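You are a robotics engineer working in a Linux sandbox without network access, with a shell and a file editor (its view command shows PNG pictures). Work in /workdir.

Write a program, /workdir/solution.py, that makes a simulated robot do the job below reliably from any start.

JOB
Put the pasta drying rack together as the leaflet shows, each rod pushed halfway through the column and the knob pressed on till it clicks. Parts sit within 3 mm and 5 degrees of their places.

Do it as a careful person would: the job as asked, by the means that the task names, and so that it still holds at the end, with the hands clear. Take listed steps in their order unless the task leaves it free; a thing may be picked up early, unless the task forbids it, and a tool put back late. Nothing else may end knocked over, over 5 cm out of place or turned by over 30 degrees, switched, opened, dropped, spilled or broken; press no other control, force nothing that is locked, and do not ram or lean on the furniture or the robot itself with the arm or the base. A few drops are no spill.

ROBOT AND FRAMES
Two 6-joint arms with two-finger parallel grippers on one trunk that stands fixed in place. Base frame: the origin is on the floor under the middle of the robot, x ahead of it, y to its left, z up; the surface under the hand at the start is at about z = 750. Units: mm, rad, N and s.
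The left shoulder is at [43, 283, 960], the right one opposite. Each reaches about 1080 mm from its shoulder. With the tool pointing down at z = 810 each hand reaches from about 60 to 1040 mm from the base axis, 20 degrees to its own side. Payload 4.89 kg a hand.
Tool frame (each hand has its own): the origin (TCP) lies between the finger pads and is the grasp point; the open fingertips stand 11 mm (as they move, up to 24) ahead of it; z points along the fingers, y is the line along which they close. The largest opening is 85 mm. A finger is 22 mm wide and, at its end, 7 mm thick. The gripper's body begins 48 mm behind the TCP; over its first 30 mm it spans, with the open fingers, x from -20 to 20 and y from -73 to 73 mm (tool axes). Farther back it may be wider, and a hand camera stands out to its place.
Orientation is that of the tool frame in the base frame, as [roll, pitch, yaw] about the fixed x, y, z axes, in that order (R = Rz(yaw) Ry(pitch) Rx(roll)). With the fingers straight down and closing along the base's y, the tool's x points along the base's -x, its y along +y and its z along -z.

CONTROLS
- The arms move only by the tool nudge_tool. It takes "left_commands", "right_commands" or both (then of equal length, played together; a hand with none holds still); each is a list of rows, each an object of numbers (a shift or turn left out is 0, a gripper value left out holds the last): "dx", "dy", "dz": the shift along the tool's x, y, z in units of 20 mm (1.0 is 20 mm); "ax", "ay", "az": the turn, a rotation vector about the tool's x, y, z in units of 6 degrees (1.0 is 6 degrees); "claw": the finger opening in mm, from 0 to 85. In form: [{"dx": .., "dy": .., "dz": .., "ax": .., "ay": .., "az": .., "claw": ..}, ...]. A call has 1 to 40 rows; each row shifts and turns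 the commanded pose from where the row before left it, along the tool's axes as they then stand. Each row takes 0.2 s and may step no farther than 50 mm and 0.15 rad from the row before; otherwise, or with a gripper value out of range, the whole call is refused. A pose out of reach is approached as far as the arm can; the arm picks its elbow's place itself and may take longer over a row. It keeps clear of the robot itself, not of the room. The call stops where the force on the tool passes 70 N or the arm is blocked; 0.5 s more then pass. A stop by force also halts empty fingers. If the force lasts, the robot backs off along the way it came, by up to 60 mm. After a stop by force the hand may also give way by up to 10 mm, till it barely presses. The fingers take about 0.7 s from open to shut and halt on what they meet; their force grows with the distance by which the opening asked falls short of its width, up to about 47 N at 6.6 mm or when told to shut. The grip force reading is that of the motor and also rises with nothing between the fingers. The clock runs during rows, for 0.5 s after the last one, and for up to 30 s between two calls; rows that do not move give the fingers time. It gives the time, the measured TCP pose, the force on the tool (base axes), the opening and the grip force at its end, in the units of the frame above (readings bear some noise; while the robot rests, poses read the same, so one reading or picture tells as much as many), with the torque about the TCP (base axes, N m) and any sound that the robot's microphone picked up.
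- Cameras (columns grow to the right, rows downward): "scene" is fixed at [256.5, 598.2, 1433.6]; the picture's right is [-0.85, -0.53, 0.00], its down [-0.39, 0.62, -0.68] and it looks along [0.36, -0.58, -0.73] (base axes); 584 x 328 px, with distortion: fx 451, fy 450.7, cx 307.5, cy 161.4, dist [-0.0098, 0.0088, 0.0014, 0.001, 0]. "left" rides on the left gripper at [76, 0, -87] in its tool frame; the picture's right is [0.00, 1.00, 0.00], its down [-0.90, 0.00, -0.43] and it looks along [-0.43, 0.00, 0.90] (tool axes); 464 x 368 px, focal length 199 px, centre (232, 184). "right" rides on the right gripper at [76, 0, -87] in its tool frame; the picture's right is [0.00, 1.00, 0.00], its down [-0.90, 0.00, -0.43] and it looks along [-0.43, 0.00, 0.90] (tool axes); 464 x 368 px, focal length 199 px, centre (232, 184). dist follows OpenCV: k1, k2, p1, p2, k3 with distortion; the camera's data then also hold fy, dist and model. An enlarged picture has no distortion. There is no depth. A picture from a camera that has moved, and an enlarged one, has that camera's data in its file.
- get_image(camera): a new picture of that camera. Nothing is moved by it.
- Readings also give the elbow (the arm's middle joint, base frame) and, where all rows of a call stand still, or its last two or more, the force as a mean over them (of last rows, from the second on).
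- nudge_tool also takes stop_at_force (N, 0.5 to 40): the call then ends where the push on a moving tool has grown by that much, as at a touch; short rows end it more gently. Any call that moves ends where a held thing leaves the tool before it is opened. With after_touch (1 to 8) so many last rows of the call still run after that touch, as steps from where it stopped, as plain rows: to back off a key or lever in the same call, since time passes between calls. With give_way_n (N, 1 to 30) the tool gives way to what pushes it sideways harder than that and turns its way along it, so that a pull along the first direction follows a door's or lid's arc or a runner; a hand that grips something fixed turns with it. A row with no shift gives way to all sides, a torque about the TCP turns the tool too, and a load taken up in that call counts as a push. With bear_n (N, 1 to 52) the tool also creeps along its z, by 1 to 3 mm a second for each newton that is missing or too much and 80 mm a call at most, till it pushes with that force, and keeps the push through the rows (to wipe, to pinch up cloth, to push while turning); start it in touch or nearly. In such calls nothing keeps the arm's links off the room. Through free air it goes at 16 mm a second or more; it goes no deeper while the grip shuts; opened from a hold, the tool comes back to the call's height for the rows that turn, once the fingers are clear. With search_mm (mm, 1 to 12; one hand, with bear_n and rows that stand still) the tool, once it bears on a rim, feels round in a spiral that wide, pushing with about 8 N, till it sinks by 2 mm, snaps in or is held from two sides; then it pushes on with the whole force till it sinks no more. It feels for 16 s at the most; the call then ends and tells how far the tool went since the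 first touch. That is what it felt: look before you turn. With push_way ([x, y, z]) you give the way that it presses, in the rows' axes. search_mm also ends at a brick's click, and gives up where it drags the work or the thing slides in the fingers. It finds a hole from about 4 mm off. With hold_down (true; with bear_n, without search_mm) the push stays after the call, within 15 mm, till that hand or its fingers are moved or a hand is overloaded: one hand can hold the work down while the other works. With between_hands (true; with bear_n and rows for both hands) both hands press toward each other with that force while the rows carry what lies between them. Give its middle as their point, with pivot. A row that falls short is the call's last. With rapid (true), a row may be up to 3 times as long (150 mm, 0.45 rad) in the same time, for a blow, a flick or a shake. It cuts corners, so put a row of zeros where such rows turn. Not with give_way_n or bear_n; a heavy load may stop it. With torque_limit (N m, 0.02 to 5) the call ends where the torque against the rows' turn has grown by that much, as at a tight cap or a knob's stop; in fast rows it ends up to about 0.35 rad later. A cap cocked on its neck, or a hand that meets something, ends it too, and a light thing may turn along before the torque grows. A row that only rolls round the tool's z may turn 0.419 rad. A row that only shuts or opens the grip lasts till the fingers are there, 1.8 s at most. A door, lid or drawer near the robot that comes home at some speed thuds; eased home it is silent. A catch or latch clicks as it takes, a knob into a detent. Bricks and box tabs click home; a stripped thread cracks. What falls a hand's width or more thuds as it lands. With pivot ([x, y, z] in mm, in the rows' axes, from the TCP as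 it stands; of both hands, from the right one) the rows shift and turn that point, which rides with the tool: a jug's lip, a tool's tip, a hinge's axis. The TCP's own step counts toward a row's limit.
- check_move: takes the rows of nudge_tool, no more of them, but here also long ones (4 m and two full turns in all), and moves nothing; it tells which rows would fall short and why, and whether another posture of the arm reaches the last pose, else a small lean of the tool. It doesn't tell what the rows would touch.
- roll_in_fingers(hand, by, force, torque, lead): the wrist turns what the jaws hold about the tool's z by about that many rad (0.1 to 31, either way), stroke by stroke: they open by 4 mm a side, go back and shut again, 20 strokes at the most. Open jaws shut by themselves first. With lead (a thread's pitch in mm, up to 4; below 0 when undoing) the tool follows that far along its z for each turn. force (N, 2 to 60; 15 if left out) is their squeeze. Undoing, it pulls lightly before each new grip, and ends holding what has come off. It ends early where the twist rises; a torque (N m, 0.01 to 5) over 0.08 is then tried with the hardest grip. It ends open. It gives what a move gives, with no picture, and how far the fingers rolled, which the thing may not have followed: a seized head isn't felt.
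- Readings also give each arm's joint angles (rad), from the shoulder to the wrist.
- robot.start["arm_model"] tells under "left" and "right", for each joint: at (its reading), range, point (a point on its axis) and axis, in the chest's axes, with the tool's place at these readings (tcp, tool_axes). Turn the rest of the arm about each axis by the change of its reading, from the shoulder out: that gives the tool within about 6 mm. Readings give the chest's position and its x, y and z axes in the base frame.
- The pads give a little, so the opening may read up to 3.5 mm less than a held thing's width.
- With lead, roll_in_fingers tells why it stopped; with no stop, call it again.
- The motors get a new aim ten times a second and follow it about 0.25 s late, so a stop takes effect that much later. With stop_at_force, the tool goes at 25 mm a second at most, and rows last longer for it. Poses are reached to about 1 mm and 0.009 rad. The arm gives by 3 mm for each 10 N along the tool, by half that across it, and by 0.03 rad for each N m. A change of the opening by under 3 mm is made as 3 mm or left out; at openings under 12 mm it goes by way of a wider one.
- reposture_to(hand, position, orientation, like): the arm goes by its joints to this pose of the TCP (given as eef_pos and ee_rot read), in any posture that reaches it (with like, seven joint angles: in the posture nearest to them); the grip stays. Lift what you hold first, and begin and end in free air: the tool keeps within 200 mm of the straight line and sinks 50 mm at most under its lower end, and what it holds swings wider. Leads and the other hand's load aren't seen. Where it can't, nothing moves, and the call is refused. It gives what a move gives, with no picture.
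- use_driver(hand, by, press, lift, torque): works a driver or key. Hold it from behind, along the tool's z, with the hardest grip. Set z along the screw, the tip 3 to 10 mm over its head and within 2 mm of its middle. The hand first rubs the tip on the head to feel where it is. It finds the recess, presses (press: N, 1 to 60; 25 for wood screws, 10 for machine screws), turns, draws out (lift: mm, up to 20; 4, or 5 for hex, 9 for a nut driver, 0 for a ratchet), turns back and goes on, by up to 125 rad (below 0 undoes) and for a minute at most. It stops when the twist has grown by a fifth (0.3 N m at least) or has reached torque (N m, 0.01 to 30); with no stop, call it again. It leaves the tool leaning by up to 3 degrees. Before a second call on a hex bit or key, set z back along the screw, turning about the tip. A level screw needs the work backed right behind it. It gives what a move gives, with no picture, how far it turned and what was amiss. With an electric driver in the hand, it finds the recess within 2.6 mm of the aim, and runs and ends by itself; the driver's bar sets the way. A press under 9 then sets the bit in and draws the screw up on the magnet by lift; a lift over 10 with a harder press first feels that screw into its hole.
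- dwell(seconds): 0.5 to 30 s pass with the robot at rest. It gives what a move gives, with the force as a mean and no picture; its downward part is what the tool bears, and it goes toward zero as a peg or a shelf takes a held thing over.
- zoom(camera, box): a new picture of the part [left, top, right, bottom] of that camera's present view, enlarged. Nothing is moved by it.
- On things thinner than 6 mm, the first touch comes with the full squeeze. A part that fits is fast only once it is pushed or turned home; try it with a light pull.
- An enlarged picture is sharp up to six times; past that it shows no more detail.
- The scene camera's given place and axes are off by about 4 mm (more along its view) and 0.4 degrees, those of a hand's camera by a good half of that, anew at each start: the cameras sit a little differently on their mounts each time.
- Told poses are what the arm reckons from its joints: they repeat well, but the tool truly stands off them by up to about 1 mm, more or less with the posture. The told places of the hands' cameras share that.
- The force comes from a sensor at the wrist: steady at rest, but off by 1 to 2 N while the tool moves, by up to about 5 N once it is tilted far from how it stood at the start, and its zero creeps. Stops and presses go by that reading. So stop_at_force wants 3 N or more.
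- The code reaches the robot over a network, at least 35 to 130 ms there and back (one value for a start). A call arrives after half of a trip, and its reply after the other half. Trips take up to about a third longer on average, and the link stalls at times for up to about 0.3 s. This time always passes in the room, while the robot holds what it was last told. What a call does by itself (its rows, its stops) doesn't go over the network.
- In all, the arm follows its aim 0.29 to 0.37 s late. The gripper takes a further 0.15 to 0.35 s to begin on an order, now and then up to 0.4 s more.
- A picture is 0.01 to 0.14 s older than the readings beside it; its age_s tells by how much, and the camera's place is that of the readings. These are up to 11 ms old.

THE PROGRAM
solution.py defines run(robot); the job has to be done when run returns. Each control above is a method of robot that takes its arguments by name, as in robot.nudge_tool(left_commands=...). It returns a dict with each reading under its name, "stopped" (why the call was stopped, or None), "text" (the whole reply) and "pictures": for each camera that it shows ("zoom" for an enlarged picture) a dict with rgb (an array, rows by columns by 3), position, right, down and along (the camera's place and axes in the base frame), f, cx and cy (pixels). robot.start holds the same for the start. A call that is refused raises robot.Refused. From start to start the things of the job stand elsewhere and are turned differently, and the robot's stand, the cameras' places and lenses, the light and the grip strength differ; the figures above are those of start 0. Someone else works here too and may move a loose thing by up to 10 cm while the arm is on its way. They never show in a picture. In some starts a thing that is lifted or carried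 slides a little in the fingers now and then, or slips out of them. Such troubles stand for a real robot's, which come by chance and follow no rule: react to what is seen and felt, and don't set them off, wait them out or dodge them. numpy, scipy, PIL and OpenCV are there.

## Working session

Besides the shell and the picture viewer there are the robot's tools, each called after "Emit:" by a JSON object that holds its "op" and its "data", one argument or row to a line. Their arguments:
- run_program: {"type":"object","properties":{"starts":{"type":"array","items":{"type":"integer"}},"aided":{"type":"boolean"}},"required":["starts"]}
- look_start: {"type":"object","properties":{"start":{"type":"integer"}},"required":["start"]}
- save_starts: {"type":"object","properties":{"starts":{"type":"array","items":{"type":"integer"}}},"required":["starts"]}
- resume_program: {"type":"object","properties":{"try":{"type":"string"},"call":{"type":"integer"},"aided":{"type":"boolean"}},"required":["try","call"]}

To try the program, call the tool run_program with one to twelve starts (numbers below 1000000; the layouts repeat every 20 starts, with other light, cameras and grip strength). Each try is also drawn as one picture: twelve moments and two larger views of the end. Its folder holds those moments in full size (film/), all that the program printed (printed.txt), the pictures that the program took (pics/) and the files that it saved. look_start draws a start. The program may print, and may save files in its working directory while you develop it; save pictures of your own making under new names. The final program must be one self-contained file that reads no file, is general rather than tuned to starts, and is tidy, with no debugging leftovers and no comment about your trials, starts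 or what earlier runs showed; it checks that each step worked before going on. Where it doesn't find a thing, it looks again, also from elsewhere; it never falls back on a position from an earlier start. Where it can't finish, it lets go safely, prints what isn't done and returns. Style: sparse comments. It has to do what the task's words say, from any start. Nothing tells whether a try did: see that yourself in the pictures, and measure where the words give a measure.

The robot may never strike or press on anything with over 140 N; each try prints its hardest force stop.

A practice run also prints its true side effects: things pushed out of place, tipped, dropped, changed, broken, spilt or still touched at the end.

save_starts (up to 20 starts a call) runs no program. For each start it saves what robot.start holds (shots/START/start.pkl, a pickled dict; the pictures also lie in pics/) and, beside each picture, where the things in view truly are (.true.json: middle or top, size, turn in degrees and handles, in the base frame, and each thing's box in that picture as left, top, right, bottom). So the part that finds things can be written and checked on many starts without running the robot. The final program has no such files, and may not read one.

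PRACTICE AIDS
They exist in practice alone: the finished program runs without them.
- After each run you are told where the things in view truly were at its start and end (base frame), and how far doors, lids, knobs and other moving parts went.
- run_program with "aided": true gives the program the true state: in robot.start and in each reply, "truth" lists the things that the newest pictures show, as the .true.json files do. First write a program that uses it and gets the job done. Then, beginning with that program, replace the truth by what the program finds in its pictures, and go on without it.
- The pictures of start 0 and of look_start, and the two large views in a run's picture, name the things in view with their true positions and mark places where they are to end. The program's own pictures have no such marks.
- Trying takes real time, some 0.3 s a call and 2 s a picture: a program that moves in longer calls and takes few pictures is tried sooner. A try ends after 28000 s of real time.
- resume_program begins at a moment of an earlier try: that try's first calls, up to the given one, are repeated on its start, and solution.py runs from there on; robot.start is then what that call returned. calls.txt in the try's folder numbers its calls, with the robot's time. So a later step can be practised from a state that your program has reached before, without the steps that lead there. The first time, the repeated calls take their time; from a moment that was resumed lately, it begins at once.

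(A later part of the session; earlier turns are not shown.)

```bash
cd /workdir/dev && cat m3_vision.py
```

```text
# ---------------------------------------------------------------- seeing

def sample(image, uv):
    uv = np.clip(uv, -1e4, 1e4).astype(np.float32)
    return cv2.remap(image, uv[..., 0], uv[..., 1], cv2.INTER_LINEAR, borderValue=0)


def doubled(normal):
    nx, ny = normal.T
    return np.c_[nx * nx - ny * ny, 2 * nx * ny]


class View:
    """A hand camera's picture, placed by the tool's reading and the camera's measured mount."""

    def __init__(self, picture, tool, mount, opening, blockers=()):
        self.rgb = picture["rgb"].astype(np.float32)
        self.tone = cv2.GaussianBlur(16 * np.sqrt(self.rgb + 10), (0, 0), 0.7)
        self.size = np.array(self.rgb.shape[1::-1])
        self.f, self.centre = picture["f"], np.array([picture["cx"], picture["cy"]]) - 0.5
        self.tool, self.camera, self.opening, self.blockers = tool, tool @ mount, opening, dict(blockers)
        self.fields = {}

    def project(self, points):
        local = self.camera.inv()(points)
        return self.centre + self.f * local[..., :2] / np.maximum(local[..., 2:], 1.0)

    def rays(self, uv):
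        flat = (np.asarray(uv, float) - self.centre) / self.f
        return unit(flat @ self.camera.R[:, :2].T + self.camera.z)

    def on_level(self, uv, height):
        rays = self.rays(uv)
        return self.camera.p + rays * (height - self.camera.p[2]) / np.minimum(rays[..., 2:], -0.02)

    def pixels(self):
        return np.stack(np.meshgrid(*map(np.arange, self.size)), axis=-1)

    def scale(self, point):
        return self.f / max((point - self.camera.p) @ self.camera.z, 30.0)

    def sees(self, points):
        uv = self.project(points)
        seen = ((uv > 3) & (uv < self.size - 4)).all(-1)
        eye, local = self.tool.inv()(self.camera.p), self.tool.inv()(points)
        tip, inner = fingertip(self.opening), self.opening / 2
        for x in (12, 0, -11):
            share = (x - eye[0]) / np.minimum(local[..., 0] - eye[0], -1e-6)
            y, z = (eye[i] + share * (local[..., i] - eye[i]) for i in (1, 2))
            gap = np.interp(z, [-80, tip - 42, tip - 37], [7, inner + 2, inner - 0.3])
            outer = inner + np.interp(tip - z, [0, 16, 34, 46, 70], [9, 15, 17, 40, 62])
            seen &= ~((share < 1) & (z < tip + 1) & ((np.abs(y) > gap) & (np.abs(y) < outer) | (z < -46)))
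        return seen

    def clear(self, points):
        seen, sight = self.sees(points), points - self.camera.p
        for balls in self.blockers.values():
            centres = balls.centres - self.camera.p
            share = np.clip(sight @ centres.T / (sight ** 2).sum(1, keepdims=True), 0, 1)
            seen &= (norm(share[..., None] * sight[:, None] - centres, axis=2) > balls.radii + 1.5).all(1)
        return seen

    def unblocked(self):
        mask = np.ones(self.size[::-1], np.uint8)
        for balls in self.blockers.values():
            for centre, radius in zip(balls.centres, balls.radii):
                if (centre - self.camera.p) @ self.camera.z > 30:
                    cv2.circle(mask, tuple(map(int, self.project(centre))), int(radius * self.scale(centre)) + 2, 0, -1)
        return mask > 0

    def without(self, name):
        view = copy(self)
        view.blockers = {key: balls for key, balls in self.blockers.items() if key != name}
        return view

    def visible(self, outline, pose):
        rows = outline(pose.inv()(self.camera.p))
        return rows[self.clear(pose(rows[:, :3]))]

    def contour(self, rows, pose):
        uv = self.project(pose(rows[:, :3]))
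        along = unit(self.project(pose(rows[:, :3] + 0.1 * rows[:, 3:6])) - uv)
        return uv, along[:, ::-1] * [1, -1]

    def edge_field(self, blur):
        """Edge directions as doubled angles, so that clutter averages out when blurred."""
        if blur not in self.fields:
            gy, gx = np.gradient(self.tone, axis=(0, 1))
            xx, yy, xy = (gx * gx).sum(2), (gy * gy).sum(2), (gx * gy).sum(2)
            field = np.dstack([xx - yy, 2 * xy]) / (xx + yy + 50)[..., None]
            self.fields[blur] = cv2.GaussianBlur(field, (0, 0), blur) * np.float32(np.hypot(1, blur / 1.5))
        return self.fields[blur]

    def edges(self, uv, normal, span):
        steps = np.arange(-span - 1, span + 1.01, 0.5)
        across = uv[:, None] + steps[:, None] * normal[:, None]
        along = (normal[:, ::-1] * [1, -1])[:, None]
        shade = sum(sample(self.tone, np.clip(across + k * along, 0, self.size - 1)) for k in (-1, 0, 1)) / 3
        slope = norm(ndimage.gaussian_filter1d(shade, 1.2, axis=1, order=1, mode="nearest"), axis=2) * 2
        a, b, c = slope[:, :-2], slope[:, 1:-1], slope[:, 2:]
        peaks = np.where((b >= a) & (b > c) & (b > 2.5), b ** 0.7 * np.exp(-0.7 * (steps[1:-1] / span) ** 2), 0)
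        peak = np.arange(len(uv)), peaks.argmax(1)
        offset = steps[1:-1][peak[1]] + np.clip(0.25 * (a - c)[peak] / np.minimum((a - 2 * b + c)[peak], -1e-6), -1, 1)
        found = uv + offset[:, None] * normal
        grain = unit(sample(self.edge_field(1), found[None])[0])
        return found, (peaks[peak] > 0) & ((grain * doubled(normal)).sum(1) > 0.6)


class GripperView(View):
    def sees(self, points):
        return np.ones(points.shape[:-1], bool)


def best(results):
    return max(results, key=lambda result: result[1])


def scatter(guess, changes, points):
    turns = Rotation.from_rotvec(changes[:, 3:]).as_matrix()
    return guess(points @ turns.transpose(0, 2, 1) + changes[:, None, :3])


def evolve(score, reach, count):
    random = np.random.default_rng(0)
    changes = np.vstack([np.zeros(6), random.uniform(-1, 1, (count, 6)), random.normal(0, 0.2, (count // 4, 6))])
    for spread in (0.2, 0.1, 0.05, 0.025, 0.012):
        scores = score(changes * reach, spread) - 0.01 * (changes ** 2).sum(1)
        elite = changes[np.argsort(-scores)[:20]]
        changes = np.vstack([elite, np.repeat(elite, 20, 0) + random.normal(0, spread, (400, 6))])
    return elite[0] * reach, scores.max()


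def search(views, outline, guess, reach, pivot=None, count=2000):
    """The pose within reach (mm and degrees, in the pivot's axes) whose outline lies best on edges."""
    reach, pivot = np.r_[reach[:3], rad(reach[3:])], pivot or guess
    back, marks = pivot.inv() @ guess, []
    for view in views:
        rows = view.visible(outline, guess)
        if len(rows) > 5:
            wanted = doubled(view.contour(rows, guess)[1])
            telling = rows[:, 6] > 0
            weight = np.where(telling, 1 / max(telling.sum(), 25), 1 / max((~telling).sum(), 25))
            points = back(rows[:, :3])
            swing = norm(view.project(scatter(pivot, np.diag(reach), points)) - view.project(pivot(points)), axis=2)
            marks.append((view, points, wanted * (weight / weight.sum())[:, None], np.median(swing, axis=1).max()))

    def score(changes, spread):
        total = np.zeros(len(changes))
        for view, points, wanted, swing in marks:
            field = view.edge_field(int(np.clip(round(0.6 * spread * swing), 1, 4)))
            total += (sample(field, view.project(scatter(pivot, changes, points))) * wanted).sum((1, 2))
        return total / len(views)

    change, top = evolve(score, reach, count)
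    return pivot.nudged(change) @ back, top


def fit(views, outline, guess, reach, pivot=None, count=2000):
    """Searches, then settles on the edges. Gives the pose and its support."""
    pivot = pivot or guess
    back = pivot.inv() @ guess
    start = pivot.inv() @ search(views, outline, guess, reach, pivot, count)[0] @ back.inv()
    # Pictures from other postures than the last may be off by the arm's own error.
    slack = [0.6 * v.scale(pivot.p) if norm(v.camera.p - views[-1].camera.p) > 2 else 1e-3 for v in views]
    sigma = np.maximum(np.r_[np.array(reach[:3]) / 2, rad(reach[3:]) / 2, np.repeat(slack, 2)], 1e-6)
    x = np.r_[start.p, rotvec(start.R), np.zeros(2 * len(views))]

    def misses(x, marks):
        pose = pivot.nudged(x) @ back
        return [((view.project(pose(rows[:, :3])) + x[6 + 2 * i:8 + 2 * i] - found) * normal).sum(1) + 99 * ~seen
                for i, view, rows, found, normal, seen in marks]

    for span in (4.0, 2.5, 2.0):
        pose, marks = pivot.nudged(x) @ back, []
        for i, view in enumerate(views):
            rows = view.visible(outline, pose)
            if len(rows) < 8:
                return pose, 0.0
            uv, normal = view.contour(rows, pose)
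            found, seen = view.edges(uv + x[6 + 2 * i:8 + 2 * i], normal, span)
            marks.append((i, view, rows, found, normal, seen))
        miss = np.concatenate(misses(x, marks))
        slope = np.array([np.concatenate(misses(x + d, marks)) - miss for d in np.diag(sigma) * 0.01]).T * 100
        step = np.zeros(len(x))
        for _ in range(12):
            weight = 250 / max(len(miss), 60) / (1 + ((miss + slope @ step) / (0.35 * span)) ** 2) ** 2
            step = -np.linalg.solve((slope.T * weight) @ slope + np.eye(len(x)), (slope.T * weight) @ miss + x / sigma)
        x = x + step * sigma
    pose = pivot.nudged(x) @ back
    return pose, support(views, outline, pose, x[6:].reshape(-1, 2))


def support(views, outline, pose, shifts=(0,)):
    """The share of the outline that lies on edges: of its telling features or of its sides, whichever is less."""
    hits, telling = [], []
    for view, shift in zip(views, shifts):
        rows = view.visible(outline, pose)
        if len(rows) < 8:
            return 0.0
        uv, normal = view.contour(rows, pose)
        found, seen = view.edges(uv + shift, normal, 2.0)
        hits.append(seen & (norm(found - uv - shift, axis=1) < max(1.2, 0.5 * view.scale(pose.p))))
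        telling.append(rows[:, 6] > 0)
    hits, telling = np.concatenate(hits), np.concatenate(telling)
    return float(min(hits[group].mean() for group in (telling, ~telling) if group.sum() > 3))


def greenness(view):
    r, g, b = cv2.split(cv2.GaussianBlur(view.rgb, (0, 0), 1))
    return (g > 1.1 * r + 3) & (b > 0.9 * r) & (b < 1.25 * g)


def table_outline(views):
    points = []
    for view in views:
        ground = view.on_level(view.pixels(), TABLE)
        green = ndimage.binary_opening(greenness(view) & (norm(ground[..., :2], axis=-1) < 1500), iterations=3)
        labels, _ = ndimage.label(green)
        points.append(ground[green & (np.bincount(labels.ravel())[labels] > 2500)][::5, :2])
    points = np.vstack(points).astype(np.float32)
    if len(points) < 100:
        raise Trouble("the table is not in sight")
    return cv2.convexHull(points)[:, 0].astype(float)


def bare_spots(view):
    grid = np.array([(x, y, TABLE) for x in range(350, 900, 30) for y in range(-690, 700, 30)])
    around = grid[:, None] + [radius * heading(angle) for radius in (25, 50, 75) for angle in circle(16)]
    return grid[sample(greenness(view).astype(np.float32), view.project(around)).mean(1) > 0.95]


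def depth_inside(polygon, points):
    sides = unit(np.roll(polygon, -1, 0) - polygon)
    inward = sides[:, ::-1] * [-1, 1]
    return (points[..., :2] @ inward.T - (polygon * inward).sum(1)).min(-1)


def leaflet_border(margin):
    up, rows = unit(LEAFLET_SLOPE), np.linspace(0.05, 0.95, 12)[:, None]
    across = (2 * rows - 1) * LEAFLET_HALF * Y
    return np.stack([across - margin * up, rows * LEAFLET_SLOPE + (LEAFLET_HALF + margin) * Y,
                     rows * LEAFLET_SLOPE - (LEAFLET_HALF + margin) * Y, across + LEAFLET_SLOPE + margin * up])


def find_leaflet(views):
    guess = Pose([900, 0, TABLE])
    pale = []
    for view in views:
        rgb = cv2.medianBlur(view.rgb, 5)
        tint = np.ptp(rgb, axis=2) / (rgb.max(2) + 1)
        paper = np.clip((rgb.min(2) - 70) / 50, 0, 1) * np.clip((0.3 - tint) / 0.1, 0, 1) * ~greenness(view)
        pale.append(((paper - 0.5) * view.sees(view.camera.p + 400 * view.rays(view.pixels()))).astype(np.float32))

    def score(changes, spread):
        total = np.zeros(len(changes))
        for margin, weight in ((-50, 0.4), (-12, 0.6), (12, -1.0)):
            points = scatter(guess, changes, leaflet_border(margin).reshape(-1, 3))
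            for view, paper in zip(views, pale):
                total += weight * sample(cv2.GaussianBlur(paper, (0, 0), 20 * spread + 1), view.project(points)).mean(1)
        return 4 * total / len(views)

    change, top = evolve(score, np.array([250, 450, 0, 0, 0, 0.5]), 5000)
    return guess.nudged(change) if top > 1.2 else None


def find_bars(view, usable, height, length, width):
    """Pale rectangles that lie level at that height, best first, as (score, middle, direction)."""
    thin = width < 20
    shade = (view.rgb[..., 0] + view.rgb[..., 2]) / 2 if thin else view.rgb[..., 0]
    layers = np.dstack([np.where(usable, shade, 0), np.where(usable, shade, 255)]).astype(np.float32)
    cell = 2.0 if thin else 3.0
    inset, outset = (round(d / cell) for d in (max(width / 2 - 14, 0), width / 2 + 5 + width / 14))
    span = round(length / cell) | 1

    def scan(middle, half, yaw):
        axes = rot(Z * yaw)
        extent = np.ceil(np.abs(axes[:2, :2].T) @ half / cell).astype(int)
        corner = middle - cell * axes[:, :2] @ extent
        lens = np.array([[view.f, 0, view.centre[0]], [0, view.f, view.centre[1]], [0, 0, 1]])
        warp = lens @ view.camera.R.T @ np.c_[cell * axes[:, :2], corner - view.camera.p]
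        inner, outer = cv2.split(cv2.warpPerspective(layers, warp, tuple(2 * extent + 1),
                                                     flags=cv2.INTER_LINEAR | cv2.WARP_INVERSE_MAP))
        inner = cv2.dilate(inner, np.ones((3, 1))) if thin else cv2.erode(inner, np.ones((5, 3)))
        step = np.minimum(*(np.roll(inner, s * inset, 0) - np.roll(outer, s * outset, 0) for s in (-1, 1)))
        ridge = np.maximum(step, 0) ** 2 / (step ** 2 + 500)
        within, around = (cv2.blur(ridge, (n, 3), borderType=cv2.BORDER_CONSTANT) * n for n in (span, span + 30))
        score = (2 * within - around) / span
        rows, columns = np.nonzero((score > 0.3) & (score == cv2.dilate(score, np.ones((9, 41)))))
        return [(score[r, c], corner + cell * axes[:, :2] @ [c, r], yaw) for r, c in zip(rows, columns)]

    ground = view.on_level(view.pixels()[usable], height)
    if len(ground) < 100:
        return []
    low, high = ground.min(0), ground.max(0)
    coarse = rad(2.5 if thin else 5)
    hits = [hit for yaw in np.arange(0, np.pi, coarse) for hit in scan((low + high) / 2, (high - low)[:2] / 2 + 9, yaw)]
    bars = []
    for _, middle, yaw in sorted(hits, key=lambda hit: -hit[0]):
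        if len(bars) < 9 and all(norm(np.cross(middle - m, d)) > width + 2 or norm(middle - m) > length / 2
                                 or abs(heading(yaw) @ d) < 0.97 for _, m, d in bars):
            near = [hit for turn in np.linspace(-0.6, 0.6, 7) * coarse
                    for hit in scan(middle, np.full(2, length / 2 + 60), yaw + turn)
                    if norm(np.cross(hit[1] - middle, heading(yaw))) < 8]
            if near:
                score, middle, yaw = max(near, key=lambda hit: hit[0])
                bars.append((score, middle, heading(yaw)))
    return sorted(bars, key=lambda bar: -bar[0])


def red_blobs(view, usable):
    """Red patches as large as the knob, best first, as (score, place in the picture)."""
    r, g, b = cv2.split(cv2.GaussianBlur(view.rgb, (0, 0), 0.8))
    glaring = (r > 225) & (r > g + 25) & (np.abs(g - b) < 0.45 * (r - g))
    red = ((r > 1.6 * g + 8) & (np.abs(g - b) < 0.3 * (r - g)) | glaring) & usable
    blobs = []
    for contour in cv2.findContours(red.astype(np.uint8), cv2.RETR_EXTERNAL, cv2.CHAIN_APPROX_NONE)[0]:
        m = cv2.moments(cv2.convexHull(contour))
        if m["m00"] > 15:
            uv = np.array([m["m10"], m["m01"]]) / m["m00"]
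            size = m["m00"] * (view.rays(uv) @ view.camera.z) / (850 * view.scale(view.on_level(uv, TABLE + 22)) ** 2)
            if 0.3 < size < 1.8:
                blobs.append((1 - abs(np.log(size)), uv))
    return sorted(blobs, key=lambda blob: -blob[0])


def find_knob(views):
    """The knob's pose and its support, from two close pictures. It may stand, lie or be upside down."""
    blobs = [red_blobs(view, True) for view in views]
    if not all(blobs):
        return None, 0.0
    middle = crossing([view.camera.p for view in views], [view.rays(blob[0][1]) for view, blob in zip(views, blobs)])
    results = []
    for axis in [Z, -Z] + [slanted(KNOB_LYING, bearing) for bearing in circle(12)]:
        guess = Pose(np.maximum(middle + 2 * axis, [-np.inf, -np.inf, TABLE + knob_height(axis)]), frame(axis, X + 0.1 * Z))
        results.append(search(views, knob_outline, guess, (4, 4, 6, 0, 0, 15), Pose(guess.p), 800))
    knob, _ = best(results)
    return fit(views, knob_outline, knob, (2, 2, 2, 0, 0, 10), Pose(knob.p))


def find_rings(view, rod):
    """The point midway between the two dark rings of a rod that lies along that line, or None."""
    step = 0.25
    along, gap = np.arange(-ROD_HALF, ROD_HALF, step), round(ROD_RINGS / step)
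    arc = ROD_RADIUS * np.array([heading(azimuth(rod.inv()(view.camera.p)) + a) for a in np.linspace(-0.8, 0.8, 13)])
    skin = rod(arc[:, None] + np.outer(along, Z))
    shade = sample(view.tone, view.project(skin)).mean((0, 2))
    dark = np.minimum(np.roll(shade, 6), np.roll(shade, -6)) - shade
    vote = np.where(view.clear(skin[6]), np.sqrt(np.maximum(dark, 3)) - 3, 0)
    score = ndimage.gaussian_filter1d(np.roll(vote, gap) + np.roll(vote, -gap), 1) - np.abs(along) / 150
    return rod(along[score.argmax()] * Z) if score.max() > 0.3 else None


def crossing(origins, rays):
    flats = [np.eye(3) - np.outer(ray, ray) for ray in rays]
    return np.linalg.solve(sum(flats), sum(flat @ origin for flat, origin in zip(flats, origins)))
```

```bash
cd /workdir/dev && cat dbg.py build.sh ed.py seg.py sm.py h11.py; ls /workdir /workdir/runs 2>/dev/null | tail -40
```

```text
# ======== dev only ========
import pickle as _pk, sys as _sys, time as _time, traceback as _tb
from PIL import Image as _Im
np.set_printoptions(suppress=True, linewidth=200, precision=1)
_S = dict(n=0, call=0, ims=[], truth=None)
def _log(*a):
    with open('dbg.txt', 'a') as f: print(*a, file=f)
def _six(a, b):
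    d = a.inv() @ b
    return np.r_[d.p, np.degrees(rotvec(d.R))]
def _where():
    f = _sys._getframe(2); o = []
    while f and len(o) < 3:
        n = f.f_code.co_name
        if n not in ('send', 'play', '<genexpr>', '<listcomp>', 'picture', 'f', '<lambda>', 'with_either', '_play2', 'fit_fitted', '_rod_offset'): o.append(n)
        f = f.f_back
    return '<'.join(o)
_fit = fit
def fit(views, outline, guess, reach, pivot=None, count=2000):
    P, q = _fit(views, outline, guess, reach, pivot, count)
    _S['n'] += 1; pv = pivot or guess
    _log('  FIT %d %s %s q=%.2f' % (_S['n'], _where(), outline.__name__[:-8], q), 'd', _six(pv, P @ guess.inv() @ pv), 'at', P.p, 'z', P.z.round(3).tolist())
    for v in views:
        im = v.rgb.astype(np.uint8).copy()
        for u in v.project(P(v.visible(outline, P)[:, :3])): cv2.circle(im, (int(round(u[0])), int(round(u[1]))), 1, (0, 80, 255), -1)
        cv2.putText(im, '%d %s %.2f' % (_S['n'], _where()[:30], q), (3, 16), 0, .55, (255, 0, 255), 2)
        _S['ims'].append(im)
    _Im.fromarray(np.hstack(_S['ims'][-len(views):])).save('fit%03d.jpg' % _S['n'], quality=88); _S['ims'] = []
    pp = lambda p: None if p is None else (p.p, p.R)
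    _S.setdefault('fits', []).append(dict(n=_S['n'], where=_where(), outline=outline.__name__, guess=pp(guess), reach=reach, pivot=pp(pivot), count=count, got=pp(P), q=q,
        views=[dict(id=v.pid, tool=pp(v.tool), camera=pp(v.camera), opening=v.opening, blockers=[(b.centres, b.radii) for b in v.blockers.values()]) for v in views]))
    return P, q
_sup = support
def support(views, outline, pose, shifts=None):
    if shifts is not None: return _sup(views, outline, pose, shifts)
    q = _sup(views, outline, pose); _log('  SUP', _where(), outline.__name__[:-8], 'q=%.2f' % q); return q
_vi = View.__init__
def _view_init(self, picture, *a, **k):
    _vi(self, picture, *a, **k); self.pid = picture.get('pid')
View.__init__ = _view_init
def _trouble_init(self, *a):
    Exception.__init__(self, *a); _log('  TROUBLE', a, _where())
Trouble.__init__ = _trouble_init
class _Spy:
    def __init__(s, r):
        s.r = r; s.start = r.start; s.Refused = r.Refused; s.pics = {}
        for c, p in r.start['pictures'].items(): s.keep(p, '0' + c)
    def keep(s, p, pid):
        p['pid'] = pid; s.pics[pid] = dict(png=cv2.imencode('.png', p['rgb'])[1], f=p['f'], cx=p['cx'], cy=p['cy'])
    def __getattr__(s, name):
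        def f(**k):
            _S['call'] += 1
            l = getattr(s.r, name)(**k)
            if name == 'nudge_tool':
                h = 'left' if 'left_commands' in k else 'right'; o = 'right' if h == 'left' else 'left'
                _log('%d t=%.0f %s %s n=%d' % (_S['call'], l['time'], h[0].upper(), _where(), len(k[h + '_commands'])), l[h + '_eef_pos'], 'F', l[h + '_ft_force'], 'w', l[h + '_grip_width'],
                      ('Fo %s' % l[o + '_ft_force']) if norm(l[o + '_ft_force']) > 4 else '', ('STOP ' + l['stopped'][:110]) if l['stopped'] else '', ('HEARD ' + str(l['heard'])) if l.get('heard') else '')
                _S.setdefault('moves', []).append(dict(call=_S['call'], hand=h, rows=k[h + '_commands'], **{n: l[n] for n in l if n.endswith(('angles', 'eef_pos', 'ee_rot', 'width', 'force', 'moment'))}))
            for p in (l.get('pictures') or {}).values(): s.keep(p, _S['call'])
            if l.get('truth') and name != 'nudge_tool':
                _S['truth'] = l['truth']; _log('    truth', [(t['name'][-4:], *map(int, t['centre']), int(t['yaw']), t['tilt']) for t in l['truth'] if 'board' not in t['name'] and 'leaf' not in t['name'] and not ('rod' in t['name'] and t['centre'][2] == 775)])
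            return l
        return f
_ro = Job.rod_offset
def _rod_offset(self, k, hand):
    o = _ro(self, k, hand); t = _S['truth']; h = self.rack @ HOLES[k]; tr = ''
    if t:
        c = [x for x in t if x['name'] == 'rack column']; r = [x for x in t if x['name'] == 'drying rod' and abs(x['centre'][2] - h.p[2]) < 8]
        if c and r: tr = 'true %.1f' % ((np.array(r[0]['centre']) - c[0]['centre']) @ h.z)
    _log('  OFFSET', k + 1, o if o is None else round(o, 1), tr, _where()); return o
Job.rod_offset = _rod_offset
_spot = Cell.spot
def _spot2(self, part, view):
    o = _spot(self, part, view); v = view; pp = lambda p: (p.p, p.R)
    _log('  SPOT', v.pid, part.name, [(round(float(s), 2), int(p.p[0]), int(p.p[1]), int(np.degrees(azimuth(p.z)))) for s, p in o[:9]])
    _S.setdefault('spots', {})[v.pid] = dict(views=[dict(id=v.pid, tool=pp(v.tool), camera=pp(v.camera), opening=v.opening, blockers=[(b.centres, b.radii) for b in v.blockers.values()])])
    return o
Cell.spot = _spot2
_run = run
def run(robot):
    spy = _Spy(robot); t = _time.process_time()
    try: _run(spy)
    except Exception as e: _log('CRASH', _tb.format_exc()); print('CRASH', repr(e))
    _log('cpu', round(_time.process_time() - t), 'calls', _S['call'], 'pics', len(spy.pics))
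    _pk.dump(dict(pics=spy.pics, fits=_S.get('fits'), moves=_S.get('moves'), spots=_S.get('spots')), open('log.pkl', 'wb'))
#!/bin/bash
# build.sh [final]
cd /workdir/dev
cat m0_head.py m1_parts.py m2_arm.py m3_vision.py m4_hand.py m5_job.py > core.py
if [ "$1" = final ]; then cp core.py ../solution.py; else cat core.py dbg.py > ../solution.py; fi
python3 -m py_compile ../solution.py && wc -l ../solution.py
def ed(f,*pairs):
    s=open('/workdir/dev/'+f).read()
    for a,b in zip(pairs[::2],pairs[1::2]):
        if isinstance(a,tuple):
            i=s.index(a[0]);j=s.index(a[1],i) if a[1] else len(s);s=s[:i]+b+s[j:]
        else:
            assert s.count(a)==1,(s.count(a),a);s=s.replace(a,b)
    open('/workdir/dev/'+f,'w').write(s)
import re,sys
run,a,b=sys.argv[1],int(sys.argv[2]),int(sys.argv[3]);what=sys.argv[4];skip=sys.argv[5] if len(sys.argv)>5 else 'zzz'
n=0;t=None
for l in open('/workdir/runs/%s/dbg.txt'%run):
    if l[0].isdigit(): n=int(l.split()[0])
    if 'truth' in l:
        t=' '.join(re.findall(r"\('%s', ([^)]*)\)"%what,l)[:1]);continue
    if not a<=n<=b or re.search(skip,l): continue
    l=re.sub(r' +',' ',l.strip());l=re.sub(r'stopped in row (\d+).*?(HEARD.*)?$',r'r\1 \2',l);l=re.sub(r' (d|Fo) \[[^]]*\]','',l)
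    print(l[:130],('| '+str(t)) if 'FIT' in l else '')
"""summary of runs: sm.py 015"""
import sys,glob,re,collections
Q=collections.defaultdict(list)
for d in sorted(glob.glob('/workdir/runs/'+sys.argv[1]+'*'),key=lambda d:int(d.split('start')[1])):
    try: L=open(d+'/dbg.txt').read().split('\n')
    except OSError: continue
    off=' '.join('%s:%s'%tuple(l.split()[1:3]) for l in L if 'OFFSET' in l)
    print(d[14:],off,'| coltries',sum('slide<insert_column' in l and 'STOP' in l for l in L),'|',open(d+'/printed.txt').read().strip()[:200])
    call=0
    for l in L:
        if l[:1].isdigit(): call=l.split()[0]
        m=re.match(r'  (FIT \d+|SUP) (\S+) (\S*) q=(\S+)',l)
        if m: Q[m[1][:3]+' '+'<'.join(m[2].split('<')[:2 if m[2].startswith(('measure_held','seated')) else 1])+' '+m[3]].append((float(m[4]),d.split('start')[1]+':'+m[1][4:]))
        if 'TROUBLE' in l: print('    ',call,l.strip()[:130])
        if 'HEARD' in l and 'snap' not in l: print('    ',l[:60],l[l.index('HEARD'):])
if len(sys.argv)>2:
    for k,v in Q.items(): v.sort();print('%-46s n=%d med %.2f low'%(k,len(v),v[len(v)//2][0]),' '.join('%.2f(%s)'%x for x in v[:3]))
from rp import *
for d in sorted(glob.glob('/workdir/runs/'+sys.argv[1]+'_*')):
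    r=d.split('/')[-1];L=load(r);F=L['fits']
    for i,f in enumerate(F):
        if f['where'].startswith('insert_rod<') :
            a,b,c,e=F[i-5],F[i-4],F[i-2],F[i-1]
            P0,P1,P2=Pose(*a['guess']),Pose(*b['got']),Pose(*e['got'])
            t=truth_before(r,f['n']);s=''
            if t:
                rods=[np.array(x[1:4]) for x in t if x[0]==' rod']
                if rods: s='truth %s'%P1.inv()(min(rods,key=lambda p:norm(p-P1.p))).round(1)
            print(r[4:],a['n'],'tail %.2f close %.2f | %.2f %.2f | col %.2f'%(a['q'],b['q'],c['q'],e['q'],f['q']),'moved',P0.inv()(P1.p).round(1),'pitch %.1f'%np.degrees((P0.inv()@P1).z[0]),s)
021_start9
022_start60
022_start61
022_start62
022_start63
022_start64
022_start65
022_start66
022_start67
022_start68
022_start69
022_start70
022_start71
023_start72
023_start73
023_start74
023_start75
023_start76
023_start77
023_start78
023_start79
023_start80
023_start81
023_start82
023_start83
024_start45
024_start77
024_start78
024_start80
024_start82
024_start83
025_start45
026_start77
027_start77
028_start45
028_start77
028_start78
028_start80
028_start82
028_start83
```

```bash
cd /workdir/dev && python3 seg.py 028_start45 184 196 ' rod' | head -40; echo; python3 seg.py 028_start77 110 122 ' rod' | head -40;  echo; python3 seg.py 028_start80 152 165 ' rod' | head -40; cat rp.py fits.py
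```

```text
186 t=431 R travel<set_down<put_back n=28 [713.9, -367.6, 941.1] F [0.0, -0.2, 3.5] w 9.5 
187 t=432 R slide<set_down<put_back n=31 [714.9, -367.6, 938.5] F [0.3, -1.6, 0.8] w 9.5 STOP r3  
188 t=434 R slide<set_down<put_back n=40 [714.3, -368.1, 935.5] F [0.9, -1.5, 0.4] w 9.5 STOP r4  
189 t=436 R claw<release<set_down n=3 [714.3, -368.1, 935.5] F [1.0, -1.5, 0.6] w 28.5 
190 t=438 R slide<release<set_down n=8 [683.6, -370.1, 987.2] F [0.2, -1.1, 0.5] w 28.5 
TROUBLE ('the rod has swung in the fingers',) measure_rod<insert_rod<thread_rod 
191 t=440 L claw<unsteady<back_out n=3 [648.9, -0.4, 1044.1] F [-0.6, 1.1, -0.1] w 50.5 
192 t=442 L slide<unsteady<back_out n=8 [660.8, 32.4, 1092.7] F [-0.2, 0.5, -0.5] w 50.5 
193 t=446 R travel<peer<locate n=15 [761.4, -411.7, 1096.5] F [-0.6, -0.7, 0.8] w 28.5 
194 t=448 R claw<peer<locate n=3 [761.5, -411.7, 1096.6] F [-1.0, -0.9, 0.3] w 85.2 
SPOT 195 rod [(0.96, 723, -406, 2), (0.95, 754, -377, 177), (0.63, 631, -312, 92), (0.63, 810, -327, 92), (0.5, 700, -373, 174), ( 
FIT 85 study_rod<locate<fetch rod q=0.99 at [ 754.9 -377.7 779.2] z [-0.999, 0.035, 0.0] | 646, -9, 913, 78, 15
SUP study_rod<locate<fetch r q=0.99 

110 t=259 R travel<insert_rod<thread_rod n=21 [469.5, -210.6, 957.7] F [1.6, 0.2, 0.1] w 9.6 
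FIT 47 find_held<measure_rod<insert_rod q=0.26 at [ 472.5 -203.7 941.4] z [0.48, 0.876, 0.047] | 566, -33, 913, 2, 15
FIT 48 measure_rod<insert_rod<thread_rod ringed q=0.18 at [ 471.9 -203.3 940.4] z [0.473, 0.88, 0.035] | 566, -33, 913, 2, 15
SUP measure_rod<insert_rod<thread_rod rod q=0.18 
FIT 49 find_held<measure_rod<insert_rod q=0.26 at [ 472.5 -203.7 941.4] z [0.48, 0.876, 0.047] | 566, -33, 913, 2, 15
FIT 50 find_held<measure_rod<insert_rod q=0.29 at [ 481.6 -188.6 952.7] z [0.471, 0.859, -0.201] | 566, -33, 913, 2, 15
FIT 51 measure_rod<insert_rod<thread_rod ringed q=0.18 at [ 471.9 -203.3 940.4] z [0.473, 0.88, 0.035] | 566, -33, 913, 2, 15
SUP measure_rod<insert_rod<thread_rod rod q=0.18 
FIT 52 find_held<measure_rod<insert_rod q=0.26 at [ 472.5 -203.7 941.4] z [0.48, 0.876, 0.047] | 566, -33, 913, 2, 15
FIT 53 find_held<measure_rod<insert_rod q=0.00 at [ 477. -197. 930.6] z [0.35, 0.637, 0.687] | 566, -33, 913, 2, 15
FIT 54 find_held<measure_rod<insert_rod q=0.77 at [ 485.3 -181.8 939.3] z [0.401, 0.729, 0.555] | 566, -33, 913, 2, 15
FIT 55 find_held<measure_rod<insert_rod q=0.54 at [ 485.3 -182.1 935.7] z [0.446, 0.812, 0.376] | 566, -33, 913, 2, 15
FIT 56 find_held<measure_rod<insert_rod q=0.29 at [ 481.6 -188.6 952.7] z [0.471, 0.859, -0.201] | 566, -33, 913, 2, 15
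FIT 57 find_held<measure_rod<insert_rod q=0.50 at [ 482.1 -188.9 951.2] z [0.462, 0.844, -0.272] | 566, -33, 913, 2, 15
FIT 58 find_held<measure_rod<insert_rod q=0.17 at [ 470.3 -207.6 929.6] z [0.443, 0.81, -0.384] | 566, -33, 913, 2, 15
FIT 59 find_held<measure_rod<insert_rod q=0.50 at [ 477.9 -195.6 958.6] z [0.439, 0.802, -0.404] | 566, -33, 913, 2, 15
113 t=267 R travel<set_down<put_back n=21 [558.3, -311.4, 954.0] F [0.6, 1.3, 1.5] w 9.6 
114 t=269 R slide<set_down<put_back n=33 [559.7, -311.6, 933.5] F [0.3, 0.4, 1.2] w 9.6 STOP r7  
115 t=270 R slide<set_down<put_back n=40 [558.8, -311.8, 931.0] F [0.7, 0.6, 1.6] w 9.6 STOP r4  
116 t=272 R claw<release<set_down n=3 [558.8, -311.8, 931.1] F [0.5, 0.6, 1.3] w 28.4 
117 t=275 R slide<release<set_down n=8 [528.3, -308.1, 983.0] F [0.7, 0.6, 0.9] w 28.4 
TROUBLE ('the rod has swung in the fingers',) measure_rod<insert_rod<thread_rod 
118 t=276 L claw<unsteady<back_out n=3 [573.0, -27.1, 1044.7] F [-0.5, 0.0, -0.7] w 50.0 
119 t=279 L slide<unsteady<back_out n=8 [601.1, -7.4, 1093.5] F [-1.8, 0.1, -2.0] w 50.0 
120 t=282 R travel<peer<locate n=12 [650.2, -314.5, 1097.0] F [-0.5, 0.0, -0.3] w 28.4 
121 t=284 R claw<peer<locate n=3 [650.5, -314.8, 1097.0] F [-0.6, 0.4, -0.2] w 85.2 
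SPOT 122 rod [(0.97, 560, -349, 173), (0.97, 557, -389, 173), (0.97, 551, -429, 174), (0.97, 600, -312, 174), (0.56, 653, -311, 83 
FIT 60 study_rod<locate<fetch rod q=0.99 at [ 599.2 -315.3 774.3] z [-0.995, 0.102, -0.0] | 567, -33, 913, 2, 15

152 t=330 R travel<insert_rod<thread_rod n=26 [454.9, 181.1, 956.7] F [-0.6, 1.0, -1.4] w 9.7 
FIT 50 find_held<measure_rod<insert_rod q=0.50 at [462.6 180.7 944.3] z [0.875, -0.484, -0.008] | 634, 82, 913, 89, 15
FIT 51 measure_rod<insert_rod<thread_rod ringed q=0.53 at [462.5 180.4 945.1] z [0.874, -0.486, 0.001] | 634, 82, 913, 89, 15
SUP measure_rod<insert_rod<thread_rod rod q=0.53 
FIT 52 find_held<measure_rod<insert_rod q=0.50 at [462.6 180.7 944.3] z [0.875, -0.484, -0.008] | 634, 82, 913, 89, 15
FIT 53 find_held<measure_rod<insert_rod q=0.50 at [462.6 180.7 944.3] z [0.875, -0.484, -0.008] | 634, 82, 913, 89, 15
FIT 54 measure_rod<insert_rod<thread_rod ringed q=0.53 at [462.5 180.4 945.1] z [0.874, -0.486, 0.001] | 634, 82, 913, 89, 15
SUP measure_rod<insert_rod<thread_rod rod q=0.53 
FIT 55 find_held<measure_rod<insert_rod q=0.50 at [462.6 180.7 944.3] z [0.875, -0.484, -0.008] | 634, 82, 913, 89, 15
FIT 56 find_held<measure_rod<insert_rod q=0.30 at [472.5 175. 952.4] z [0.654, -0.529, 0.541] | 634, 82, 913, 89, 15
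FIT 57 find_held<measure_rod<insert_rod q=0.41 at [474.9 175.4 948.4] z [0.749, -0.535, 0.39] | 634, 82, 913, 89, 15
FIT 58 find_held<measure_rod<insert_rod q=0.25 at [466. 177.6 948.9] z [0.858, -0.505, 0.092] | 634, 82, 913, 89, 15
FIT 59 find_held<measure_rod<insert_rod q=0.50 at [462.6 180.7 944.3] z [0.875, -0.484, -0.008] | 634, 82, 913, 89, 15
FIT 60 find_held<measure_rod<insert_rod q=0.33 at [469. 178.2 940.8] z [0.879, -0.474, -0.046] | 634, 82, 913, 89, 15
FIT 61 find_held<measure_rod<insert_rod q=0.40 at [476.7 172.6 946.4] z [0.81, -0.295, -0.507] | 634, 82, 913, 89, 15
FIT 62 find_held<measure_rod<insert_rod q=0.59 at [482.6 169.5 945.2] z [0.79, -0.27, -0.551] | 634, 82, 913, 89, 15
155 t=337 R travel<set_down<put_back n=23 [567.8, -160.2, 842.8] F [-0.4, 1.0, -0.7] w 9.7 
156 t=340 R slide<set_down<put_back n=11 [568.2, -160.3, 801.3] F [-0.6, 0.6, -1.1] w 9.7 
157 t=342 R slide<set_down<put_back n=9 [568.1, -160.5, 786.7] F [-1.2, 0.7, 1.8] w 9.7 STOP r9  
158 t=344 R claw<release<set_down n=3 [568.0, -160.5, 786.7] F [-0.4, 0.4, -0.8] w 28.1 
159 t=346 R slide<release<set_down n=7 [537.6, -160.3, 838.7] F [-0.1, 0.8, -1.1] w 28.1 
TROUBLE ('the rod has swung in the fingers',) measure_rod<insert_rod<thread_rod 
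160 t=348 L claw<unsteady<back_out n=3 [634.1, 89.8, 1044.2] F [-1.5, -1.1, -0.1] w 50.4 
161 t=350 L slide<unsteady<back_out n=8 [636.8, 126.4, 1093.5] F [-1.7, -1.4, -0.6] w 50.4 
162 t=355 R travel<peer<locate n=20 [575.0, -220.1, 1096.8] F [0.2, -0.8, -0.7] w 28.1 
163 t=357 R claw<peer<locate n=3 [575.1, -220.1, 1096.7] F [0.2, -0.9, -0.7] w 85.3 
SPOT 164 rod [(0.95, 576, -239, 0), (0.95, 578, -279, 0), (0.95, 576, -199, 0), (0.94, 576, -159, 0), (0.57, 665, -175, 90), (0.56 
FIT 63 study_rod<locate<fetch rod q=0.98 at [ 575.9 -160.9 774.3] z [1.0, 0.006, -0.0] | 634, 82, 913, 89, 15
from mock import *
import glob,re,ast
def load(run):
    return pickle.load(open(sorted(glob.glob('/workdir/runs/'+run))[0]+'/log.pkl','rb'))
def views_of(L,f):
    o=[]
    for v in f['views']:
        p=L['pics'][v['id']];pic=dict(rgb=cv2.imdecode(p['png'],1),f=p['f'],cx=p['cx'],cy=p['cy'])
        T=Pose(*v['tool']);o.append(View(pic,T,T.inv()@Pose(*v['camera']),v['opening'],{i:Balls(*b) for i,b in enumerate(v['blockers'])}))
    return o
def truth_before(run,n):
    t=None
    for l in open(sorted(glob.glob('/workdir/runs/'+run))[0]+'/dbg.txt'):
        if l.strip().startswith('truth'): t=ast.literal_eval(l.strip()[6:])
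        if l.strip().startswith('FIT %d '%n): return t
import sys,glob
from PIL import Image
# fits.py run n n n ... [run n n ...] -> tiles
T=[]
for a in sys.argv[1:]:
    if '_' in a: d=sorted(glob.glob('/workdir/runs/'+a+'*'))[0];continue
    r=a.split('-')
    for n in range(int(r[0]),int(r[-1])+1):
        im=Image.open(d+'/fit%03d.jpg'%n);T+=[im.crop((x,0,x+464,368)) for x in range(0,im.width,464)]
c=min(4,len(T));W=Image.new('RGB',(464*c,368*((len(T)+c-1)//c)))
for k,t in enumerate(T): W.paste(t,(k%c*464,k//c*368))
W.save('/workdir/pics/m.png')
```

```bash
cd /workdir/dev && python3 h11.py 028
```

```text
start45 25 tail 0.92 close 0.71 | 0.90 0.71 | col 0.94 moved [ 1.4 -0.1  0.2] pitch 1.2 truth [ 0.5 -0.1 -1.1]
start45 36 tail 0.75 close 1.00 | 0.75 1.00 | col 0.81 moved [ 0.6 -0.1 -0.2] pitch 0.1 truth [ 0.2  0.1 -0.3]
start45 47 tail 0.75 close 1.00 | 0.75 1.00 | col 0.69 moved [ 0.5 -0.1 -0.7] pitch 0.1 truth [-0.1 -0.7  0.6]
start45 58 tail 0.67 close 1.00 | 0.67 1.00 | col 0.83 moved [ 0.2 -0.  -0.1] pitch -0.2 truth [ 0.3 -0.2  1. ]
start45 90 tail 0.58 close 1.00 | 0.58 1.00 | col 0.92 moved [ 0.7 -0.1 -0.3] pitch 0.1 truth [-0.1 -0.2  0.7]
start45 101 tail 0.95 close 1.00 | 0.96 1.00 | col 0.80 moved [ 0.5 -0.  -0.7] pitch -0.0 truth [-0.  -0.2  1. ]
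start77 25 tail 0.42 close 1.00 | 0.42 1.00 | col 0.67 moved [ 0.9  0.  -0.8] pitch 0.3 truth [-0.2  0.4  0.3]
start77 36 tail 0.42 close 1.00 | 0.42 1.00 | col 0.69 moved [ 0.8  0.  -0.4] pitch 0.2 truth [-0.6 -0.  -0.3]
start77 64 tail 0.58 close 1.00 | 0.58 1.00 | col 0.82 moved [ 1.6  0.  -0.3] pitch 0.9 truth [-0.5 -0.4 -0.4]
start77 78 tail 0.33 close 1.00 | 0.33 1.00 | col 0.69 moved [ 1.  -0.  -0.3] pitch 0.3 truth [ 0.4 -1.   0.7]
start77 89 tail 0.42 close 0.96 | 0.42 0.96 | col 0.82 moved [ 1.2  0.  -0.9] pitch 0.6 truth [-0. -0.  1.]
start77 100 tail 0.50 close 0.96 | 0.42 0.96 | col 0.80 moved [ 0.3 -0.1 -0.6] pitch -0.1 truth [0.4 0.1 1.8]
start78 26 tail 0.58 close 1.00 | 0.58 1.00 | col 0.88 moved [ 0.4  0.2 -1.3] pitch -0.0 truth [-0.2  0.   2.2]
start78 41 tail 0.42 close 1.00 | 0.42 1.00 | col 0.92 moved [0.6 0.2 0.7] pitch 0.0 truth [ 0.7 -0.3  0. ]
start78 52 tail 0.50 close 0.76 | 0.50 0.76 | col 0.89 moved [ 2.2 -0.1  1.2] pitch 1.4 truth [ 0.5  0.3 -0.8]
start78 66 tail 0.42 close 0.91 | 0.42 0.91 | col 0.73 moved [ 0.5  0.  -0.9] pitch -0.0 truth [ 0.5 -0.1  1.5]
start78 78 tail 0.42 close 0.82 | 0.90 0.29 | col 0.91 moved [ 0.8  0.3 -1.3] pitch 0.1 truth [-0.   0.2  1.3]
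start78 98 tail 0.33 close 1.00 | 0.17 1.00 | col 0.77 moved [ 0.8  0.3 -0.6] pitch 0.3 truth [0.2 0.5 1.1]
start80 25 tail 0.42 close 1.00 | 0.42 1.00 | col 0.92 moved [ 1.6 -0.1 -0.2] pitch 0.3 truth [ 0.8 -0.2 -2.2]
start80 39 tail 0.75 close 1.00 | 0.75 1.00 | col 0.89 moved [-0.1 -0.1  0.5] pitch -0.2 truth [ 0.6 -0.2  1. ]
start80 67 tail 0.58 close 0.64 | 0.50 0.64 | col 0.56 moved [ 3.5 -0.2 -0.5] pitch 2.4 truth [-2.2  0.3 -0.2]
start80 78 tail 0.50 close 0.94 | 0.83 0.45 | col 0.82 moved [0.9 0.1 0.1] pitch 0.5 truth [-0.2  0.   1.7]
start80 92 tail 0.33 close 1.00 | 0.33 1.00 | col 0.90 moved [ 0.5 -0.   0. ] pitch 0.1 truth [0.1 0.2 2.7]
start80 106 tail 0.42 close 1.00 | 0.42 1.00 | col 1.00 moved [-2.3  0.2  2.1] pitch -1.2 truth [ 0.1  0.6 -3.3]
start80 120 tail 0.86 close 1.00 | 0.84 1.00 | col 0.88 moved [ 1.3  0.2 -1.4] pitch 0.3 truth [0.5 1.  0.7]
start82 25 tail 0.83 close 1.00 | 0.83 1.00 | col 0.87 moved [ 0.8  0.  -0.4] pitch 0.4 truth [-0.1 -0.6  0.7]
start82 36 tail 0.75 close 1.00 | 0.67 1.00 | col 0.82 moved [ 0.4  0.1 -0.2] pitch 0.1 truth [0.1 0.3 0.6]
start82 52 tail 0.75 close 1.00 | 0.75 1.00 | col 0.67 moved [ 0.4  0.1 -0.4] pitch 0.0 truth [ 0.7 -0.4  0.8]
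start82 63 tail 0.67 close 1.00 | 0.67 1.00 | col 0.95 moved [ 0.7  0.  -0.1] pitch 0.2 truth [0.5 0.1 0.8]
start82 74 tail 0.89 close 0.94 | 0.89 0.94 | col 0.78 moved [1.3 0.1 0.2] pitch 1.9 truth [ 0.6 -0.3 -0.1]
start82 85 tail 0.67 close 1.00 | 0.67 1.00 | col 0.92 moved [-0.3  0.  -1.2] pitch -0.6 truth [ 0.2 -0.6  1.6]
start83 25 tail 0.42 close 1.00 | 0.42 1.00 | col 0.91 moved [ 2.1 -0.1 -0.5] pitch 0.6 truth [-0.1 -0.1 -0.6]
start83 36 tail 0.50 close 1.00 | 0.50 1.00 | col 0.94 moved [1.3 0.  0.1] pitch 0.4 truth [0.9 0.3 0. ]
start83 48 tail 0.58 close 1.00 | 0.58 1.00 | col 0.91 moved [ 1.6 -0.1  0.1] pitch 0.5 truth [ 0.5 -0.2 -0.6]
start83 59 tail 0.81 close 1.00 | 0.81 1.00 | col 0.84 moved [ 0.7 -0.1 -0.3] pitch -0.1 truth [ 0.1 -0.1  0.5]
start83 78 tail 0.58 close 0.93 | 0.58 0.93 | col 0.83 moved [ 0.5 -0.  -1.2] pitch -0.5 truth [ 1.2 -0.4  1.6]
start83 92 tail 0.50 close 1.00 | 0.42 1.00 | col 0.58 moved [-2.5 -0.1  1. ] pitch -1.5 truth [ 0.4  0.2 -0.6]
```

```bash
cd /workdir/dev && python3 seg.py 028_start45 180 186 ' rod' | head -24;  python3 fits.py 028_start77 47 48 54 028_start80 50 51 62 67 68 028_start45 69 70 75 76
```

```text
180 t=411 R slide<take<fetch n=10 [714.5, -369.1, 785.4] F [-0.2, -1.7, 0.1] w 27.5 
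181 t=413 R claw<take<fetch n=3 [714.4, -369.2, 785.3] F [-0.2, -2.0, -0.2] w 9.5 
182 t=415 R slide<take<fetch n=9 [714.4, -369.2, 840.4] F [0.3, -1.3, -0.3] w 9.5 
183 t=422 R travel<insert_rod<thread_rod n=26 [453.1, -74.7, 998.0] F [0.4, -2.1, 0.1] w 9.5 
FIT 72 find_held<measure_rod<insert_rod q=0.20 at [457.7 -72.5 980.8] z [0.944, 0.328, 0.034] | 646, -9, 913, 78, 15
FIT 73 measure_rod<insert_rod<thread_rod ringed q=0.12 at [458. -73.9 983.6] z [0.949, 0.31, 0.065] | 646, -9, 913, 78, 15
SUP measure_rod<insert_rod<thread_rod rod q=0.12 
FIT 74 find_held<measure_rod<insert_rod q=0.20 at [457.7 -72.5 980.8] z [0.944, 0.328, 0.034] | 646, -9, 913, 78, 15
FIT 75 find_held<measure_rod<insert_rod q=0.23 at [479.7 -66.2 990.1] z [0.93, 0.323, -0.174] | 646, -9, 913, 78, 15
FIT 76 measure_rod<insert_rod<thread_rod ringed q=0.12 at [458. -73.9 983.6] z [0.949, 0.31, 0.065] | 646, -9, 913, 78, 15
SUP measure_rod<insert_rod<thread_rod rod q=0.12 
FIT 77 find_held<measure_rod<insert_rod q=0.20 at [457.7 -72.5 980.8] z [0.944, 0.328, 0.034] | 646, -9, 913, 78, 15
FIT 78 find_held<measure_rod<insert_rod q=0.00 at [465.2 -70.8 968.6] z [0.694, 0.241, 0.678] | 646, -9, 913, 78, 15
FIT 79 find_held<measure_rod<insert_rod q=0.00 at [462.6 -71.7 969.8] z [0.744, 0.258, 0.616] | 646, -9, 913, 78, 15
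FIT 80 find_held<measure_rod<insert_rod q=0.44 at [458. -74.9 969.9] z [0.86, 0.298, 0.414] | 646, -9, 913, 78, 15
FIT 81 find_held<measure_rod<insert_rod q=0.23 at [479.7 -66.2 990.1] z [0.93, 0.323, -0.174] | 646, -9, 913, 78, 15
FIT 82 find_held<measure_rod<insert_rod q=0.25 at [486.5 -63.8 978.7] z [0.886, 0.307, -0.348] | 646, -9, 913, 78, 15
FIT 83 find_held<measure_rod<insert_rod q=0.00 at [463.4 -72.4 976.1] z [0.875, 0.304, -0.378] | 646, -9, 913, 78, 15
FIT 84 find_held<measure_rod<insert_rod q=0.27 at [477.2 -66.9 994.5] z [0.842, 0.292, -0.452] | 646, -9, 913, 78, 15
186 t=431 R travel<set_down<put_back n=28 [713.9, -367.6, 941.1] F [0.0, -0.2, 3.5] w 9.5 
```

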